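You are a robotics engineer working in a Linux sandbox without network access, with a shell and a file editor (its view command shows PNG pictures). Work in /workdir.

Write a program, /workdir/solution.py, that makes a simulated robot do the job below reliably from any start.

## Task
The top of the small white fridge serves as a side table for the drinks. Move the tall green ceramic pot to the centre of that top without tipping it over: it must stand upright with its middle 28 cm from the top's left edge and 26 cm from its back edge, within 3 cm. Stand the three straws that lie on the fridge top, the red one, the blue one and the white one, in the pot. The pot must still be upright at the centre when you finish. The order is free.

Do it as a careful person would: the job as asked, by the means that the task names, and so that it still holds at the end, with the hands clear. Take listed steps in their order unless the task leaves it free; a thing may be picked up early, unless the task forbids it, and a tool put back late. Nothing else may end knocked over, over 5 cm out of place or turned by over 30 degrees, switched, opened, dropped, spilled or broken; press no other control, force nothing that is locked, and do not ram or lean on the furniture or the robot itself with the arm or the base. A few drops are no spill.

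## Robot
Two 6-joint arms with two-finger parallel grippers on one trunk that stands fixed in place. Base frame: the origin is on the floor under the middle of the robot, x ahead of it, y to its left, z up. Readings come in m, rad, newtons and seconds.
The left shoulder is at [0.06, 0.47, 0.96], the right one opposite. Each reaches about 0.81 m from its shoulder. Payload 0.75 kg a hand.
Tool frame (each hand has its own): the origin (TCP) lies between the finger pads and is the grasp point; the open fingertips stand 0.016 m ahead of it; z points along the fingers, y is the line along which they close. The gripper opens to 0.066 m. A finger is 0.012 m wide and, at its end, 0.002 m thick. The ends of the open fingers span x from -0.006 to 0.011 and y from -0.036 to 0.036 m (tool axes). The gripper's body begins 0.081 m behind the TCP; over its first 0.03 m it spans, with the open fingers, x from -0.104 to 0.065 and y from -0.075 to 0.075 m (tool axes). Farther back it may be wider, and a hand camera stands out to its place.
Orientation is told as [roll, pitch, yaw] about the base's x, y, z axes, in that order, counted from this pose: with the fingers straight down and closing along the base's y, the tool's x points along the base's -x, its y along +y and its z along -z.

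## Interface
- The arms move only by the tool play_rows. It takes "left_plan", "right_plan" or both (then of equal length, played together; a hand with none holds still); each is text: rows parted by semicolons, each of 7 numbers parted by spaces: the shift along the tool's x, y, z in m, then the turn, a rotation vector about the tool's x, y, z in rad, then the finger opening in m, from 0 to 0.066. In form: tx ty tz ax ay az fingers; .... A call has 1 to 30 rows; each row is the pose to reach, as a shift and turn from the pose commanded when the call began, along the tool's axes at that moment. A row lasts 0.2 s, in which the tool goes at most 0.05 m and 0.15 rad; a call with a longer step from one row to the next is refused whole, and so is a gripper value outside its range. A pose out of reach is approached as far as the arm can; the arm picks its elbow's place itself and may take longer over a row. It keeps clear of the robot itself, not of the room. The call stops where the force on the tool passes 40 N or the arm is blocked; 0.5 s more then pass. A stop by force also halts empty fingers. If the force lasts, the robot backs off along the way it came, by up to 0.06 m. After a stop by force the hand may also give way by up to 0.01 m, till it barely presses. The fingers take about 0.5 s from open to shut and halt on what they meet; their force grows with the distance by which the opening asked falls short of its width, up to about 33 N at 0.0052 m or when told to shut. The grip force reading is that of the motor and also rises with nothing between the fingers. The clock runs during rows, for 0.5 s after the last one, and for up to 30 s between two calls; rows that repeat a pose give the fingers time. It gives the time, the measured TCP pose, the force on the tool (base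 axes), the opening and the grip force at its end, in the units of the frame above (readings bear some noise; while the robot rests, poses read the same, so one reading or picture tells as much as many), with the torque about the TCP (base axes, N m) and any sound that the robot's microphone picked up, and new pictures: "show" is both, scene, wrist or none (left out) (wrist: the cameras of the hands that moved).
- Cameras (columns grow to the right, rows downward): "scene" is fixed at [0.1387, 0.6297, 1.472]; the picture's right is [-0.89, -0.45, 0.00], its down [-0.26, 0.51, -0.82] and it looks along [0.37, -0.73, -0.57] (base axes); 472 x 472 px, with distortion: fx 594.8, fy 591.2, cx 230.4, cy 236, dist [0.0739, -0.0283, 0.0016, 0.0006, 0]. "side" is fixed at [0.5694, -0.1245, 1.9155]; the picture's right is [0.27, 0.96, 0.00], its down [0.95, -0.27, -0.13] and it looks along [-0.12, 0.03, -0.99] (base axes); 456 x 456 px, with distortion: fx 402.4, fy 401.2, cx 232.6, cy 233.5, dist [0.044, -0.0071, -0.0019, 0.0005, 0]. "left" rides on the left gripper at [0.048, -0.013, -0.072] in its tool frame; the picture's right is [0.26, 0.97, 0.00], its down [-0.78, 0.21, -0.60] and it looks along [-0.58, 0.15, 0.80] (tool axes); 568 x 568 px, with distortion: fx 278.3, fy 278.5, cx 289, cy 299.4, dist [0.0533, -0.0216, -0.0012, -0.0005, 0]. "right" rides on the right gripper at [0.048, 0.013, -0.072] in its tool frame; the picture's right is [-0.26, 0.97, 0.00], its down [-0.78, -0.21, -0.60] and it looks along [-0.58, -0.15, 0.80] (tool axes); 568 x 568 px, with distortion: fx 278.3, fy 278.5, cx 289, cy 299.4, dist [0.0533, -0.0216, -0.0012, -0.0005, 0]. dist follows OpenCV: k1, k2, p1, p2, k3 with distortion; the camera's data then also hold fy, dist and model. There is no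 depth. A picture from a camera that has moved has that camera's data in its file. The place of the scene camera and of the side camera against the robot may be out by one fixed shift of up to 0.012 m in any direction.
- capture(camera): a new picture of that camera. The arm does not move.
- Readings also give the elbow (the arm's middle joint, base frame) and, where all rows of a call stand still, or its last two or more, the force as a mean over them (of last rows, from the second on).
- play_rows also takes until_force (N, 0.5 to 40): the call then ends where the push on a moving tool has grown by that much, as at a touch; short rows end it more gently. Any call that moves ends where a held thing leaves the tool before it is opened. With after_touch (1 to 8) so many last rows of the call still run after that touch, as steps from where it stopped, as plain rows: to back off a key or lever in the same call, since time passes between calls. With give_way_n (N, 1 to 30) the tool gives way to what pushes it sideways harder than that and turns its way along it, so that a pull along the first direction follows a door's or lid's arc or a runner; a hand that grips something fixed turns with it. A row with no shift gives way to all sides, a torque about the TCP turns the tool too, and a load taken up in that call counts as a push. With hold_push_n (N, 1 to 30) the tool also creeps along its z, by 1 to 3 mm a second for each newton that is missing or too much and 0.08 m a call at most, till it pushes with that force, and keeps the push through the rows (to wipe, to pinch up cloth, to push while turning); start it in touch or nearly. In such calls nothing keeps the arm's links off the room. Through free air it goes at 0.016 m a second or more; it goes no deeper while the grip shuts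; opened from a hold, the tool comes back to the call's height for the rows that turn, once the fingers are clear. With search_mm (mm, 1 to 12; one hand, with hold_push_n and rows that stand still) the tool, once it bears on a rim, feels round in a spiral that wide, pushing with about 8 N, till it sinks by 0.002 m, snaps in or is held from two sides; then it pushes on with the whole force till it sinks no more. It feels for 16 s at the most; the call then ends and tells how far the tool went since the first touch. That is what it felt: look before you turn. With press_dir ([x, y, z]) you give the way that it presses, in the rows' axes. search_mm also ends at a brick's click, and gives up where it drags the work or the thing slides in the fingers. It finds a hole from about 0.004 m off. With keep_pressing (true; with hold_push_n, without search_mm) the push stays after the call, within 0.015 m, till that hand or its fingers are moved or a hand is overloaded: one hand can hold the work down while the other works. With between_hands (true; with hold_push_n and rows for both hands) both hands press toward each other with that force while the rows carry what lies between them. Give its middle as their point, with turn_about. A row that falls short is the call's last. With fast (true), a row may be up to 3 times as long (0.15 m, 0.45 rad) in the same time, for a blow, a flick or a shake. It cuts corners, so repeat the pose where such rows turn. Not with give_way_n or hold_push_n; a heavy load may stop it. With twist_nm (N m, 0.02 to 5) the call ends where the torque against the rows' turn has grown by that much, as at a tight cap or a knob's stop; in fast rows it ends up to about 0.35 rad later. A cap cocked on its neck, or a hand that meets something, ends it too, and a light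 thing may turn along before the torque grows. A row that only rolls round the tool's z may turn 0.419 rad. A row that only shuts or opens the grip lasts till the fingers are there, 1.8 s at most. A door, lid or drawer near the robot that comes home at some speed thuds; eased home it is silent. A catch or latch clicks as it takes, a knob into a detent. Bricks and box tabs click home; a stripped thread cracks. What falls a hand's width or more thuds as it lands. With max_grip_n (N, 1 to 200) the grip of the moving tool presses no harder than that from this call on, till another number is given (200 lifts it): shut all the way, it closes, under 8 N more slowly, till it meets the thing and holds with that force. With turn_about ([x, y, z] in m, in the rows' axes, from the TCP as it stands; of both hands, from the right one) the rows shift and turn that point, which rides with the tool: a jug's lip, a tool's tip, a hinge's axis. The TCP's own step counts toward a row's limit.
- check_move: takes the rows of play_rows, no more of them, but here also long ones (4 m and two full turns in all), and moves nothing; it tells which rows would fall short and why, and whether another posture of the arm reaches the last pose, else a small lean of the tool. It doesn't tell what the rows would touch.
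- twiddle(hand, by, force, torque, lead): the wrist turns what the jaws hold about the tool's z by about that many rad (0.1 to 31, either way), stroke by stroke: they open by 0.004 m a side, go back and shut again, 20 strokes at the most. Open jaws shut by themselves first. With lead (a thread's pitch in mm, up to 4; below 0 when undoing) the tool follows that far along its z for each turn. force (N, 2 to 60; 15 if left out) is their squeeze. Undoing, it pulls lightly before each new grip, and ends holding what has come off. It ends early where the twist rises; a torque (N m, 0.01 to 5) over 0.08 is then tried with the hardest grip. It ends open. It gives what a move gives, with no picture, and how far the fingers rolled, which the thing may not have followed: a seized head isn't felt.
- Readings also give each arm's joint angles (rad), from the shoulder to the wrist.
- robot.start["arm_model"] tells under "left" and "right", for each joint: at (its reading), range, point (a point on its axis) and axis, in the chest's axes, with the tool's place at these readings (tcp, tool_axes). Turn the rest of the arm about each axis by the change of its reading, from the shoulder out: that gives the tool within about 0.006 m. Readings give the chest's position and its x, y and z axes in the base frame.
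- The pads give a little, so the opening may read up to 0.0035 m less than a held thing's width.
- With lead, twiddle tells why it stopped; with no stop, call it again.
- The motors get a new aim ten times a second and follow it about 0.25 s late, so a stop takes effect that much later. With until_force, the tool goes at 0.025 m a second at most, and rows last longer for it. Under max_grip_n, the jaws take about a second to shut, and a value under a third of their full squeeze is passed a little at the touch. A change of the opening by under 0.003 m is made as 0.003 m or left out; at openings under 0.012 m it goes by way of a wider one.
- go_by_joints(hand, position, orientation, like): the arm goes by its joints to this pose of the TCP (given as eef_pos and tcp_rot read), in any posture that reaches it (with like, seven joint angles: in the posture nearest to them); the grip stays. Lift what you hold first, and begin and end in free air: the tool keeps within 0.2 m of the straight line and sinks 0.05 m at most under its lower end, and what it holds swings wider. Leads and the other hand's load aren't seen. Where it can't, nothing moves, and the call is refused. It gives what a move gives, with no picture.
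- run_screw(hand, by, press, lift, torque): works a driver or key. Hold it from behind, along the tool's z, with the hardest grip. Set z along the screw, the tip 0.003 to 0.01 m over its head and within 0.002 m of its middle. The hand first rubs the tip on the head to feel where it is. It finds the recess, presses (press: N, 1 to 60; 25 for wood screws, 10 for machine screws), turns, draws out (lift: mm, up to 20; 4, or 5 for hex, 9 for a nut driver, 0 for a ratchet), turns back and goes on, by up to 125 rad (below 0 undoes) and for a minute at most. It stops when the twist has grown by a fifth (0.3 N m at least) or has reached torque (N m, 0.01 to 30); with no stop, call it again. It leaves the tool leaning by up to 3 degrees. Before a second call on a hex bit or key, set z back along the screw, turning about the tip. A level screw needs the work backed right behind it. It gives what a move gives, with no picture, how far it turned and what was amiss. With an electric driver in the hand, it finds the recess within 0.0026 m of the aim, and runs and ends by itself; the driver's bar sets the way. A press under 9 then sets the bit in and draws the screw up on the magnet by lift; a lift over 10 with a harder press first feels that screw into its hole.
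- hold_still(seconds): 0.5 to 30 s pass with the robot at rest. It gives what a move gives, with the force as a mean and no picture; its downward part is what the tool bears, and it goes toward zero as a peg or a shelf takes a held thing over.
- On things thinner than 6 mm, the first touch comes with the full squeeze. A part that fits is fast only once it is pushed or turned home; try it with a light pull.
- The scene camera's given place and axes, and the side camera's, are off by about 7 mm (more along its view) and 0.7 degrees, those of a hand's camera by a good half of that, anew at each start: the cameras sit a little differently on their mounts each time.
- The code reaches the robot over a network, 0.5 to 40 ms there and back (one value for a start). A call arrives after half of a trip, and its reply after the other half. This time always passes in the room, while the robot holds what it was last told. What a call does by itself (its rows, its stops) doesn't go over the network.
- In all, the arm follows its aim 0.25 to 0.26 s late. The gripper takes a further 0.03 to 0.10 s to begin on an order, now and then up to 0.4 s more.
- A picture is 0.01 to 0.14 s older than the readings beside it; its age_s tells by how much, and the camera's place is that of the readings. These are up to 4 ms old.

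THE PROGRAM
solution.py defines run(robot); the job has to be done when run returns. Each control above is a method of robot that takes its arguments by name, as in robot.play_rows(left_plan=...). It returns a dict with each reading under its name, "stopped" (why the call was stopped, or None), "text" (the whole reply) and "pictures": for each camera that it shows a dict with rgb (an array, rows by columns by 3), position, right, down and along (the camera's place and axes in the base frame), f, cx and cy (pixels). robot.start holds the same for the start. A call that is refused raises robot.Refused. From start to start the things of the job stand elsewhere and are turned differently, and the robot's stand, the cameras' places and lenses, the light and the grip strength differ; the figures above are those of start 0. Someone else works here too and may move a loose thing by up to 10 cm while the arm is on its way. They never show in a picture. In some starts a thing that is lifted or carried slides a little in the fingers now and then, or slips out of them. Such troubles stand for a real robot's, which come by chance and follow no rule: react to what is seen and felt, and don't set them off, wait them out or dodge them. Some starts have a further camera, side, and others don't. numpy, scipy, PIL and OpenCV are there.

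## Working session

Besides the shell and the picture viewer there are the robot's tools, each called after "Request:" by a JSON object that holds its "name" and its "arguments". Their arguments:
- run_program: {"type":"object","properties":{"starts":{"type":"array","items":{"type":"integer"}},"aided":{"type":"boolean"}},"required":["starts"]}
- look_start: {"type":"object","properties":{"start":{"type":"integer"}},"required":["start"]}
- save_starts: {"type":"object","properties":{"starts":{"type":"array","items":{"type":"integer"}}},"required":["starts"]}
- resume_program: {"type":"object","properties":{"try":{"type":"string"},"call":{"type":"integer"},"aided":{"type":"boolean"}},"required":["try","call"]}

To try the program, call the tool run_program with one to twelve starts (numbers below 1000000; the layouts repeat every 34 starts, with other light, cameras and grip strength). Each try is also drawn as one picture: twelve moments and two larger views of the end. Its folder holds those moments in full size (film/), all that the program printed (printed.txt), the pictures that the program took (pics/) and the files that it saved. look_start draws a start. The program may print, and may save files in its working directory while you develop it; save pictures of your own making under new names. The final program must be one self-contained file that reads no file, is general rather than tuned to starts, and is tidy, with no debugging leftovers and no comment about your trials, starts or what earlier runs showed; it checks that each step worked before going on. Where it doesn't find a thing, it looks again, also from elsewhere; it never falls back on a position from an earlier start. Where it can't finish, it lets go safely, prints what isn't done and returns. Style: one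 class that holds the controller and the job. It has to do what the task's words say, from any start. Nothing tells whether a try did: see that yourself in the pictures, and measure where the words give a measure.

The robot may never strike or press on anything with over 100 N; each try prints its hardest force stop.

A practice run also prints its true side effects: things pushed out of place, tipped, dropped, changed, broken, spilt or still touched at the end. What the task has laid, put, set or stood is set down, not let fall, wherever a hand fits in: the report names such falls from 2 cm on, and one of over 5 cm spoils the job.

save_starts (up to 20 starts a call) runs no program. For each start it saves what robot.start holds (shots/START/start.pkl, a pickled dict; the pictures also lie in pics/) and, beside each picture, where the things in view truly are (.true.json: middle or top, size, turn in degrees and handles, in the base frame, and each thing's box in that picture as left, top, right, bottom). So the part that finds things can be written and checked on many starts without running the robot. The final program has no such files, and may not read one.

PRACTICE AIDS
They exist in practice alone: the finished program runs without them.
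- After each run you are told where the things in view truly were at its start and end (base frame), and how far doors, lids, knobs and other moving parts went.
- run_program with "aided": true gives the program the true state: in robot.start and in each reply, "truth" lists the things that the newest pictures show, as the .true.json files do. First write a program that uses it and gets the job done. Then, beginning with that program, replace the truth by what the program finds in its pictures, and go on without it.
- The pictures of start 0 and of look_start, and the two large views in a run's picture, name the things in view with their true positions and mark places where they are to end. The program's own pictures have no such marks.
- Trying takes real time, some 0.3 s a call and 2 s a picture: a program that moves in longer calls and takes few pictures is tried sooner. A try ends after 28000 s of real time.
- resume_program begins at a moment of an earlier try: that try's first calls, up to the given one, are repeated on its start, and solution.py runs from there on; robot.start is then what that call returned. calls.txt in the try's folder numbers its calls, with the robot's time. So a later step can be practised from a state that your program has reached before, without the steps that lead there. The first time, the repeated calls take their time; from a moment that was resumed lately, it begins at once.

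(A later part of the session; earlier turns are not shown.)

Request:
{"name": "run_program", "arguments": {"starts": [133,201,216,205,207,223,224,225,226,227,230,237]}}

```text
start 133: the program ran to its end; ended at 366 s after 236 calls; force stops 0; side effects: none; picture: runs/033_start133/film.png
truly, at the start (base frame, m): straw cup middle [0.454, 0.038, 0.898], turned -72.0 degrees; fridge top top [0.6, -0.16, 0.85], turned -90.0 degrees; straw middle [0.578, -0.25, 0.853], turned -90.0 degrees; straw cup top [0.454, 0.038, 0.859], turned -72.0 degrees; straw middle [0.578, -0.32, 0.853], turned -90.0 degrees; straw middle [0.598, -0.39, 0.853], turned -90.0 degrees; sponge middle [0.402, 0.471, 0.926]; dish brush middle [0.38, 0.31, 0.93], turned -85.0 degrees; dish cloth middle [0.572, 0.338, 0.911], its own corners [[0.444, 0.456, 0.913], [0.452, 0.219, 0.911], [0.692, 0.225, 0.911], [0.684, 0.462, 0.911]], 100% lying open
truly, at the end (base frame, m): straw cup middle [0.595, -0.164, 0.898], turned -93.0 degrees; fridge top top [0.6, -0.16, 0.85], turned -90.0 degrees; straw middle [0.607, -0.142, 0.945], turned 140.0 degrees; straw cup top [0.595, -0.164, 0.859], turned -93.0 degrees; straw middle [0.616, -0.149, 0.946], turned 128.0 degrees; straw middle [0.612, -0.146, 0.945], turned 135.0 degrees; sponge middle [0.402, 0.471, 0.926]; dish brush middle [0.38, 0.31, 0.93], turned -85.0 degrees; dish cloth middle [0.572, 0.338, 0.911], its own corners [[0.444, 0.456, 0.913], [0.452, 0.219, 0.911], [0.692, 0.225, 0.911], [0.684, 0.462, 0.911]], 100% lying open
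truly, parts that move: spray bottle trigger turns from 0 (shut) to 20 (open) degrees: -0 at the start, -0 to -0 on the way, -0 at the end
Done.

start 201: the program ran to its end; ended at 370 s after 249 calls; force stops 0; side effects: none; picture: runs/033_start201/film.png
truly, at the start (base frame, m): straw cup middle [0.454, 0.038, 0.898], turned -72.0 degrees; fridge top top [0.6, -0.16, 0.85], turned -90.0 degrees; straw middle [0.578, -0.25, 0.853], turned -90.0 degrees; straw cup top [0.454, 0.038, 0.859], turned -72.0 degrees; straw middle [0.578, -0.32, 0.853], turned -90.0 degrees; straw middle [0.598, -0.39, 0.853], turned -90.0 degrees; dish brush middle [0.38, 0.31, 0.93], turned -85.0 degrees; dish cloth middle [0.572, 0.338, 0.911], its own corners [[0.444, 0.456, 0.913], [0.452, 0.219, 0.911], [0.692, 0.225, 0.911], [0.684, 0.462, 0.911]], 100% lying open
truly, at the end (base frame, m): straw cup middle [0.6, -0.156, 0.898], turned -92.0 degrees; fridge top top [0.6, -0.16, 0.85], turned -90.0 degrees; straw middle [0.609, -0.132, 0.946], turned 136.0 degrees; straw cup top [0.6, -0.156, 0.859], turned -92.0 degrees; straw middle [0.621, -0.14, 0.946], turned 126.0 degrees; straw middle [0.616, -0.136, 0.945], turned 131.0 degrees; sponge middle [0.402, 0.471, 0.926]; dish brush middle [0.38, 0.31, 0.93], turned -85.0 degrees; dish cloth middle [0.572, 0.338, 0.911], its own corners [[0.444, 0.456, 0.913], [0.452, 0.219, 0.911], [0.692, 0.225, 0.911], [0.684, 0.462, 0.911]], 100% lying open
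truly, parts that move: spray bottle trigger turns from 0 (shut) to 20 (open) degrees: -0 at the start, -0 to -0 on the way, -0 at the end
Done.

start 216: the program ran to its end; ended at 408 s after 267 calls; force stops 0; side effects: none; picture: runs/033_start216/film.png
truly, at the start (base frame, m): straw cup middle [0.411, -0.034, 0.898], turned -81.0 degrees; fridge top top [0.6, -0.16, 0.85], turned -90.0 degrees; straw middle [0.578, -0.25, 0.853], turned -90.0 degrees; straw cup top [0.411, -0.034, 0.859], turned -81.0 degrees; straw middle [0.578, -0.32, 0.853], turned -90.0 degrees; straw middle [0.598, -0.39, 0.853], turned -90.0 degrees; dish brush middle [0.38, 0.31, 0.93], turned -85.0 degrees; dish cloth middle [0.572, 0.338, 0.911], its own corners [[0.444, 0.456, 0.913], [0.452, 0.219, 0.911], [0.692, 0.225, 0.911], [0.684, 0.462, 0.911]], 100% lying open
truly, at the end (base frame, m): straw cup middle [0.597, -0.165, 0.898], turned -99.0 degrees; fridge top top [0.6, -0.16, 0.85], turned -90.0 degrees; straw middle [0.607, -0.142, 0.946], turned 142.0 degrees; straw cup top [0.597, -0.165, 0.859], turned -99.0 degrees; straw middle [0.616, -0.149, 0.946], turned 127.0 degrees; straw middle [0.612, -0.145, 0.945], turned 136.0 degrees; dish brush middle [0.38, 0.31, 0.93], turned -85.0 degrees; dish cloth middle [0.572, 0.338, 0.911], its own corners [[0.444, 0.456, 0.913], [0.452, 0.219, 0.911], [0.692, 0.225, 0.911], [0.684, 0.462, 0.911]], 100% lying open
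truly, parts that move: spray bottle trigger turns from 0 (shut) to 20 (open) degrees: -0 at the start, -0 to -0 on the way, -0 at the end
Done.

start 205: the program ran to its end; ended at 422 s after 322 calls; force stops 0; side effects: none; picture: runs/033_start205/film.png
truly, at the start (base frame, m): straw cup middle [0.411, -0.057, 0.898], turned 155.0 degrees; fridge top top [0.6, -0.06, 0.85], turned -90.0 degrees; straw middle [0.578, -0.15, 0.853], turned -90.0 degrees; straw cup top [0.411, -0.057, 0.859], turned 155.0 degrees; straw middle [0.578, -0.22, 0.853], turned -90.0 degrees; straw middle [0.598, -0.29, 0.853], turned -90.0 degrees; dish brush middle [0.38, 0.41, 0.93], turned -85.0 degrees
truly, at the end (base frame, m): straw cup middle [0.601, -0.067, 0.898], turned 165.0 degrees; fridge top top [0.6, -0.06, 0.85], turned -90.0 degrees; straw middle [0.607, -0.043, 0.946], turned 65.0 degrees; straw cup top [0.601, -0.067, 0.859], turned 165.0 degrees; straw middle [0.618, -0.048, 0.946], turned 86.0 degrees; straw middle [0.613, -0.045, 0.945], turned 127.0 degrees; dish brush middle [0.38, 0.41, 0.93], turned -85.0 degrees; dish cloth middle [0.572, 0.438, 0.911], its own corners [[0.445, 0.556, 0.913], [0.452, 0.319, 0.911], [0.692, 0.325, 0.911], [0.684, 0.562, 0.911]], 100% lying open
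truly, parts that move: spray bottle trigger turns from 0 (shut) to 20 (open) degrees: -0 at the start, -0 to -0 on the way, -0 at the end
Trouble: the pot isn't where it was
Trouble: the pot has slipped in the fingers
Done.

start 207: the program ran to its end; ended at 425 s after 308 calls; force stops 0; side effects: none; picture: runs/033_start207/film.png
truly, at the start (base frame, m): straw cup middle [0.46, -0.035, 0.898], turned -178.0 degrees; fridge top top [0.6, -0.06, 0.85], turned -90.0 degrees; straw middle [0.578, -0.15, 0.853], turned -90.0 degrees; straw cup top [0.46, -0.035, 0.859], turned -178.0 degrees; straw middle [0.578, -0.22, 0.853], turned -90.0 degrees; straw middle [0.598, -0.29, 0.853], turned -90.0 degrees; dish brush middle [0.38, 0.41, 0.93], turned -85.0 degrees
truly, at the end (base frame, m): straw cup middle [0.598, -0.059, 0.898], turned 175.0 degrees; fridge top top [0.6, -0.06, 0.85], turned -90.0 degrees; straw middle [0.609, -0.036, 0.945], turned 152.0 degrees; straw cup top [0.598, -0.059, 0.859], turned 175.0 degrees; straw middle [0.618, -0.043, 0.946], turned 135.0 degrees; straw middle [0.614, -0.039, 0.945], turned 149.0 degrees; dish brush middle [0.38, 0.41, 0.93], turned -85.0 degrees; dish cloth middle [0.572, 0.438, 0.911], its own corners [[0.444, 0.556, 0.913], [0.452, 0.319, 0.911], [0.692, 0.325, 0.911], [0.684, 0.562, 0.911]], 100% lying open
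truly, parts that move: spray bottle trigger turns from 0 (shut) to 20 (open) degrees: -0 at the start, -0 to -0 on the way, -0 at the end
Done.

start 223: the program ran to its end; ended at 421 s after 295 calls; force stops 0; side effects: none; picture: runs/033_start223/film.png
truly, at the start (base frame, m): straw cup middle [0.569, 0.151, 0.898], turned -105.0 degrees; fridge top top [0.6, -0.06, 0.85], turned -90.0 degrees; straw middle [0.578, -0.15, 0.853], turned -90.0 degrees; straw cup top [0.569, 0.151, 0.859], turned -105.0 degrees; straw middle [0.578, -0.22, 0.853], turned -90.0 degrees; straw middle [0.598, -0.29, 0.853], turned -90.0 degrees; sponge middle [0.402, 0.571, 0.926]; dish brush middle [0.38, 0.41, 0.93], turned -85.0 degrees; dish cloth middle [0.572, 0.438, 0.911], its own corners [[0.445, 0.556, 0.913], [0.452, 0.319, 0.911], [0.692, 0.325, 0.911], [0.684, 0.562, 0.911]], 100% lying open
truly, at the end (base frame, m): straw cup middle [0.598, -0.066, 0.898], turned -119.0 degrees; fridge top top [0.6, -0.06, 0.85], turned -90.0 degrees; straw middle [0.605, -0.041, 0.946], turned 157.0 degrees; straw cup top [0.598, -0.066, 0.859], turned -119.0 degrees; straw middle [0.616, -0.047, 0.946], turned 143.0 degrees; straw middle [0.611, -0.044, 0.945], turned 150.0 degrees; sponge middle [0.402, 0.571, 0.926]; dish brush middle [0.38, 0.41, 0.93], turned -85.0 degrees; dish cloth middle [0.572, 0.438, 0.911], its own corners [[0.445, 0.556, 0.913], [0.452, 0.319, 0.911], [0.692, 0.325, 0.911], [0.684, 0.562, 0.911]], 100% lying open
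truly, parts that move: spray bottle trigger turns from 0 (shut) to 20 (open) degrees: -0 at the start, -0 to -0 on the way, -0 at the end
Done.

start 224: the program ran to its end; ended at 437 s after 315 calls; force stops 0; side effects: none; picture: runs/033_start224/film.png
truly, at the start (base frame, m): straw cup middle [0.496, 0.002, 0.898], turned 103.0 degrees; fridge top top [0.6, -0.06, 0.85], turned -90.0 degrees; straw middle [0.578, -0.15, 0.853], turned -90.0 degrees; straw cup top [0.496, 0.002, 0.859], turned 103.0 degrees; straw middle [0.578, -0.22, 0.853], turned -90.0 degrees; straw middle [0.598, -0.29, 0.853], turned -90.0 degrees; sponge middle [0.402, 0.571, 0.926]; dish brush middle [0.38, 0.41, 0.93], turned -85.0 degrees; dish cloth middle [0.572, 0.438, 0.911], its own corners [[0.444, 0.556, 0.913], [0.452, 0.319, 0.911], [0.692, 0.325, 0.911], [0.684, 0.562, 0.911]], 100% lying open; dish soap middle [0.78, 0.48, 1.022], turned -98.0 degrees
truly, at the end (base frame, m): straw cup middle [0.595, -0.062, 0.898], turned 98.0 degrees; fridge top top [0.6, -0.06, 0.85], turned -90.0 degrees; straw middle [0.6, -0.037, 0.946], turned 137.0 degrees; straw cup top [0.595, -0.062, 0.859], turned 98.0 degrees; straw middle [0.611, -0.042, 0.946], turned 137.0 degrees; straw middle [0.606, -0.039, 0.945], turned 146.0 degrees; sponge middle [0.402, 0.571, 0.926]; dish brush middle [0.38, 0.41, 0.93], turned -85.0 degrees; dish cloth middle [0.572, 0.438, 0.911], its own corners [[0.444, 0.556, 0.913], [0.452, 0.319, 0.911], [0.692, 0.325, 0.911], [0.684, 0.562, 0.911]], 100% lying open
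truly, parts that move: spray bottle trigger turns from 0 (shut) to 20 (open) degrees: -0 at the start, -0 to -0 on the way, -0 at the end
Trouble: the pot has slipped in the fingers
Done.

start 225: the program ran to its end; ended at 338 s after 224 calls; force stops 0; side effects: none; picture: runs/033_start225/film.png
truly, at the start (base frame, m): straw cup middle [0.403, -0.068, 0.898], turned -110.0 degrees; fridge top top [0.6, -0.06, 0.85], turned -90.0 degrees; straw middle [0.578, -0.15, 0.853], turned -90.0 degrees; straw cup top [0.403, -0.068, 0.859], turned -110.0 degrees; straw middle [0.578, -0.22, 0.853], turned -90.0 degrees; straw middle [0.598, -0.29, 0.853], turned -90.0 degrees; dish brush middle [0.38, 0.41, 0.93], turned -85.0 degrees
truly, at the end (base frame, m): straw cup middle [0.595, -0.063, 0.898], turned -121.0 degrees; fridge top top [0.6, -0.06, 0.85], turned -90.0 degrees; straw middle [0.605, -0.039, 0.946], turned 149.0 degrees; straw cup top [0.595, -0.063, 0.859], turned -121.0 degrees; straw middle [0.615, -0.047, 0.946], turned 124.0 degrees; straw middle [0.611, -0.043, 0.945], turned 160.0 degrees; dish brush middle [0.38, 0.41, 0.93], turned -85.0 degrees; dish cloth middle [0.572, 0.438, 0.911], its own corners [[0.445, 0.556, 0.913], [0.452, 0.319, 0.911], [0.692, 0.325, 0.911], [0.684, 0.562, 0.911]], 100% lying open
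Done.

start 226: the program ran to its end; ended at 423 s after 286 calls; force stops 0; side effects: none; picture: runs/033_start226/film.png
truly, at the start (base frame, m): straw cup middle [0.513, 0.158, 0.898], turned -154.0 degrees; fridge top top [0.6, -0.06, 0.85], turned -90.0 degrees; straw middle [0.578, -0.15, 0.853], turned -90.0 degrees; straw cup top [0.513, 0.158, 0.859], turned -154.0 degrees; straw middle [0.578, -0.22, 0.853], turned -90.0 degrees; straw middle [0.598, -0.29, 0.853], turned -90.0 degrees; sponge middle [0.402, 0.571, 0.926]; dish brush middle [0.38, 0.41, 0.93], turned -85.0 degrees; dish cloth middle [0.572, 0.438, 0.911], its own corners [[0.445, 0.556, 0.913], [0.452, 0.319, 0.911], [0.692, 0.325, 0.911], [0.684, 0.562, 0.911]], 100% lying open
truly, at the end (base frame, m): straw cup middle [0.593, -0.061, 0.898], turned -166.0 degrees; fridge top top [0.6, -0.06, 0.85], turned -90.0 degrees; straw middle [0.599, -0.036, 0.946], turned 152.0 degrees; straw cup top [0.593, -0.061, 0.859], turned -166.0 degrees; straw middle [0.611, -0.043, 0.946], turned 137.0 degrees; straw middle [0.606, -0.039, 0.945], turned 152.0 degrees; dish brush middle [0.38, 0.41, 0.93], turned -85.0 degrees; dish cloth middle [0.572, 0.438, 0.911], its own corners [[0.445, 0.556, 0.913], [0.452, 0.319, 0.911], [0.692, 0.325, 0.911], [0.684, 0.562, 0.911]], 100% lying open
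Done.

start 227: the program ran to its end; ended at 377 s after 278 calls; force stops 0; side effects: none; picture: runs/033_start227/film.png
truly, at the start (base frame, m): straw cup middle [0.463, 0.13, 0.898], turned -88.0 degrees; fridge top top [0.6, -0.06, 0.85], turned -90.0 degrees; straw middle [0.578, -0.15, 0.853], turned -90.0 degrees; straw cup top [0.463, 0.13, 0.859], turned -88.0 degrees; straw middle [0.578, -0.22, 0.853], turned -90.0 degrees; straw middle [0.598, -0.29, 0.853], turned -90.0 degrees; dish brush middle [0.38, 0.41, 0.93], turned -85.0 degrees
truly, at the end (base frame, m): straw cup middle [0.599, -0.057, 0.898], turned -86.0 degrees; fridge top top [0.6, -0.06, 0.85], turned -90.0 degrees; straw middle [0.604, -0.032, 0.946], turned 127.0 degrees; straw cup top [0.599, -0.057, 0.859], turned -86.0 degrees; straw middle [0.616, -0.038, 0.946], turned 113.0 degrees; straw middle [0.61, -0.034, 0.945], turned 126.0 degrees; dish brush middle [0.38, 0.41, 0.93], turned -85.0 degrees; dish cloth middle [0.572, 0.438, 0.911], its own corners [[0.444, 0.556, 0.913], [0.452, 0.319, 0.911], [0.692, 0.325, 0.911], [0.684, 0.562, 0.911]], 100% lying open
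truly, parts that move: spray bottle trigger turns from 0 (shut) to 20 (open) degrees: -0 at the start, -0 to -0 on the way, -0 at the end
Done.

start 230: the program ran to its end; ended at 405 s after 271 calls; force stops 0; side effects: none; picture: runs/033_start230/film.png
truly, at the start (base frame, m): straw cup middle [0.377, 0.136, 0.898], turned -90.0 degrees; fridge top top [0.6, -0.06, 0.85], turned -90.0 degrees; straw middle [0.578, -0.15, 0.853], turned -90.0 degrees; straw cup top [0.377, 0.136, 0.859], turned -90.0 degrees; straw middle [0.578, -0.22, 0.853], turned -90.0 degrees; straw middle [0.598, -0.29, 0.853], turned -90.0 degrees; dish brush middle [0.38, 0.41, 0.93], turned -85.0 degrees; dish cloth middle [0.572, 0.438, 0.911], its own corners [[0.444, 0.556, 0.913], [0.452, 0.319, 0.911], [0.692, 0.325, 0.911], [0.684, 0.562, 0.911]], 100% lying open
truly, at the end (base frame, m): straw cup middle [0.598, -0.06, 0.898], turned -93.0 degrees; fridge top top [0.6, -0.06, 0.85], turned -90.0 degrees; straw middle [0.609, -0.037, 0.945], turned 155.0 degrees; straw cup top [0.598, -0.06, 0.859], turned -93.0 degrees; straw middle [0.619, -0.045, 0.947], turned 168.0 degrees; straw middle [0.613, -0.041, 0.945], turned 156.0 degrees; sponge middle [0.402, 0.571, 0.926]; dish brush middle [0.38, 0.41, 0.93], turned -85.0 degrees; dish cloth middle [0.572, 0.438, 0.911], its own corners [[0.444, 0.556, 0.913], [0.452, 0.319, 0.911], [0.692, 0.325, 0.911], [0.684, 0.562, 0.911]], 100% lying open
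truly, parts that move: spray bottle trigger turns from 0 (shut) to 20 (open) degrees: -0 at the start, -0 to -0 on the way, -0 at the end
Done.

start 237: the program ran to its end; ended at 466 s after 339 calls; force stops 0; side effects: none; picture: runs/033_start237/film.png
truly, at the start (base frame, m): straw cup middle [0.563, 0.16, 0.898], turned 111.0 degrees; fridge top top [0.6, -0.06, 0.85], turned -90.0 degrees; straw middle [0.578, -0.15, 0.853], turned -90.0 degrees; straw cup top [0.563, 0.16, 0.859], turned 111.0 degrees; straw middle [0.578, -0.22, 0.853], turned -90.0 degrees; straw middle [0.598, -0.29, 0.853], turned -90.0 degrees; sponge middle [0.402, 0.571, 0.926]; dish brush middle [0.38, 0.41, 0.93], turned -85.0 degrees; dish cloth middle [0.572, 0.438, 0.911], its own corners [[0.444, 0.556, 0.913], [0.452, 0.319, 0.911], [0.692, 0.325, 0.911], [0.684, 0.562, 0.911]], 100% lying open
truly, at the end (base frame, m): straw cup middle [0.604, -0.056, 0.898], turned 103.0 degrees; fridge top top [0.6, -0.06, 0.85], turned -90.0 degrees; straw middle [0.612, -0.033, 0.945], turned 161.0 degrees; straw cup top [0.604, -0.056, 0.859], turned 103.0 degrees; straw middle [0.624, -0.04, 0.947], turned 156.0 degrees; straw middle [0.619, -0.036, 0.945], turned 156.0 degrees; sponge middle [0.402, 0.571, 0.926]; dish brush middle [0.38, 0.41, 0.93], turned -85.0 degrees; dish cloth middle [0.572, 0.438, 0.911], its own corners [[0.444, 0.556, 0.913], [0.452, 0.319, 0.911], [0.692, 0.325, 0.911], [0.684, 0.562, 0.911]], 100% lying open
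truly, parts that move: spray bottle trigger turns from 0 (shut) to 20 (open) degrees: -0 at the start, -0 to -0 on the way, -0 at the end
Trouble: the pot has slipped in the fingers
Trouble: the fingers are blocked on their way to the pot's wall
Done.
```

```bash
cd /workdir; cmp solution.py dev/final_v25.py && echo identical; python3 -B -c "import ast;t=ast.parse(open('solution.py').read());print([ (type(n).__name__,n.name) for n in t.body if isinstance(n,(ast.ClassDef,ast.FunctionDef))])"; wc -l solution.py; grep -nE "open\(|truth|pickle|imwrite|np\.save|np\.load" solution.py; ls
```

```text
identical
[('FunctionDef', 'unit'), ('FunctionDef', 'turn'), ('FunctionDef', 'about_y'), ('FunctionDef', 'about_z'), ('FunctionDef', 'rotvec'), ('FunctionDef', 'heading'), ('FunctionDef', 'bearing'), ('FunctionDef', 'level_distance'), ('FunctionDef', 'tool_axes'), ('FunctionDef', 'segment_distance'), ('FunctionDef', 'make_view'), ('FunctionDef', 'moved'), ('FunctionDef', 'project'), ('FunctionDef', 'sample'), ('FunctionDef', 'visible'), ('FunctionDef', 'image_normals'), ('FunctionDef', 'softened'), ('FunctionDef', 'find_steps'), ('FunctionDef', 'on_finger'), ('FunctionDef', 'mask_fingers'), ('FunctionDef', 'find_fingertip'), ('FunctionDef', 'mount_error'), ('FunctionDef', 'top_to_base'), ('FunctionDef', 'inside_top'), ('FunctionDef', 'top_outline'), ('FunctionDef', 'register'), ('FunctionDef', 'balanced'), ('FunctionDef', 'pot_images'), ('FunctionDef', 'find_rim'), ('FunctionDef', 'find_flanks'), ('FunctionDef', 'straw_image'), ('FunctionDef', 'saturated'), ('FunctionDef', 'bar_response'), ('FunctionDef', 'find_lying'), ('FunctionDef', 'find_upright'), ('FunctionDef', 'triangulate'), ('FunctionDef', 'nearest_on_line'), ('FunctionDef', 'make_arm'), ('FunctionDef', 'read_pose'), ('FunctionDef',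 'read_joints'), ('FunctionDef', 'forward'), ('FunctionDef', 'inverse'), ('FunctionDef', 'reaches'), ('FunctionDef', 'raised'), ('FunctionDef', 'drawn_back'), ('FunctionDef', 'between'), ('FunctionDef', 'gap'), ('FunctionDef', 'looking_pose'), ('FunctionDef', 'pot_grasp'), ('FunctionDef', 'way_in'), ('FunctionDef', 'least_tilt'), ('FunctionDef', 'straw_grasp'), ('FunctionDef', 'fitting_grasp'), ('FunctionDef', 'straw_pose'), ('ClassDef', 'Job'), ('FunctionDef', 'run')]
1163 solution.py
dev
pics
runs
shots
solution.py
start0
```

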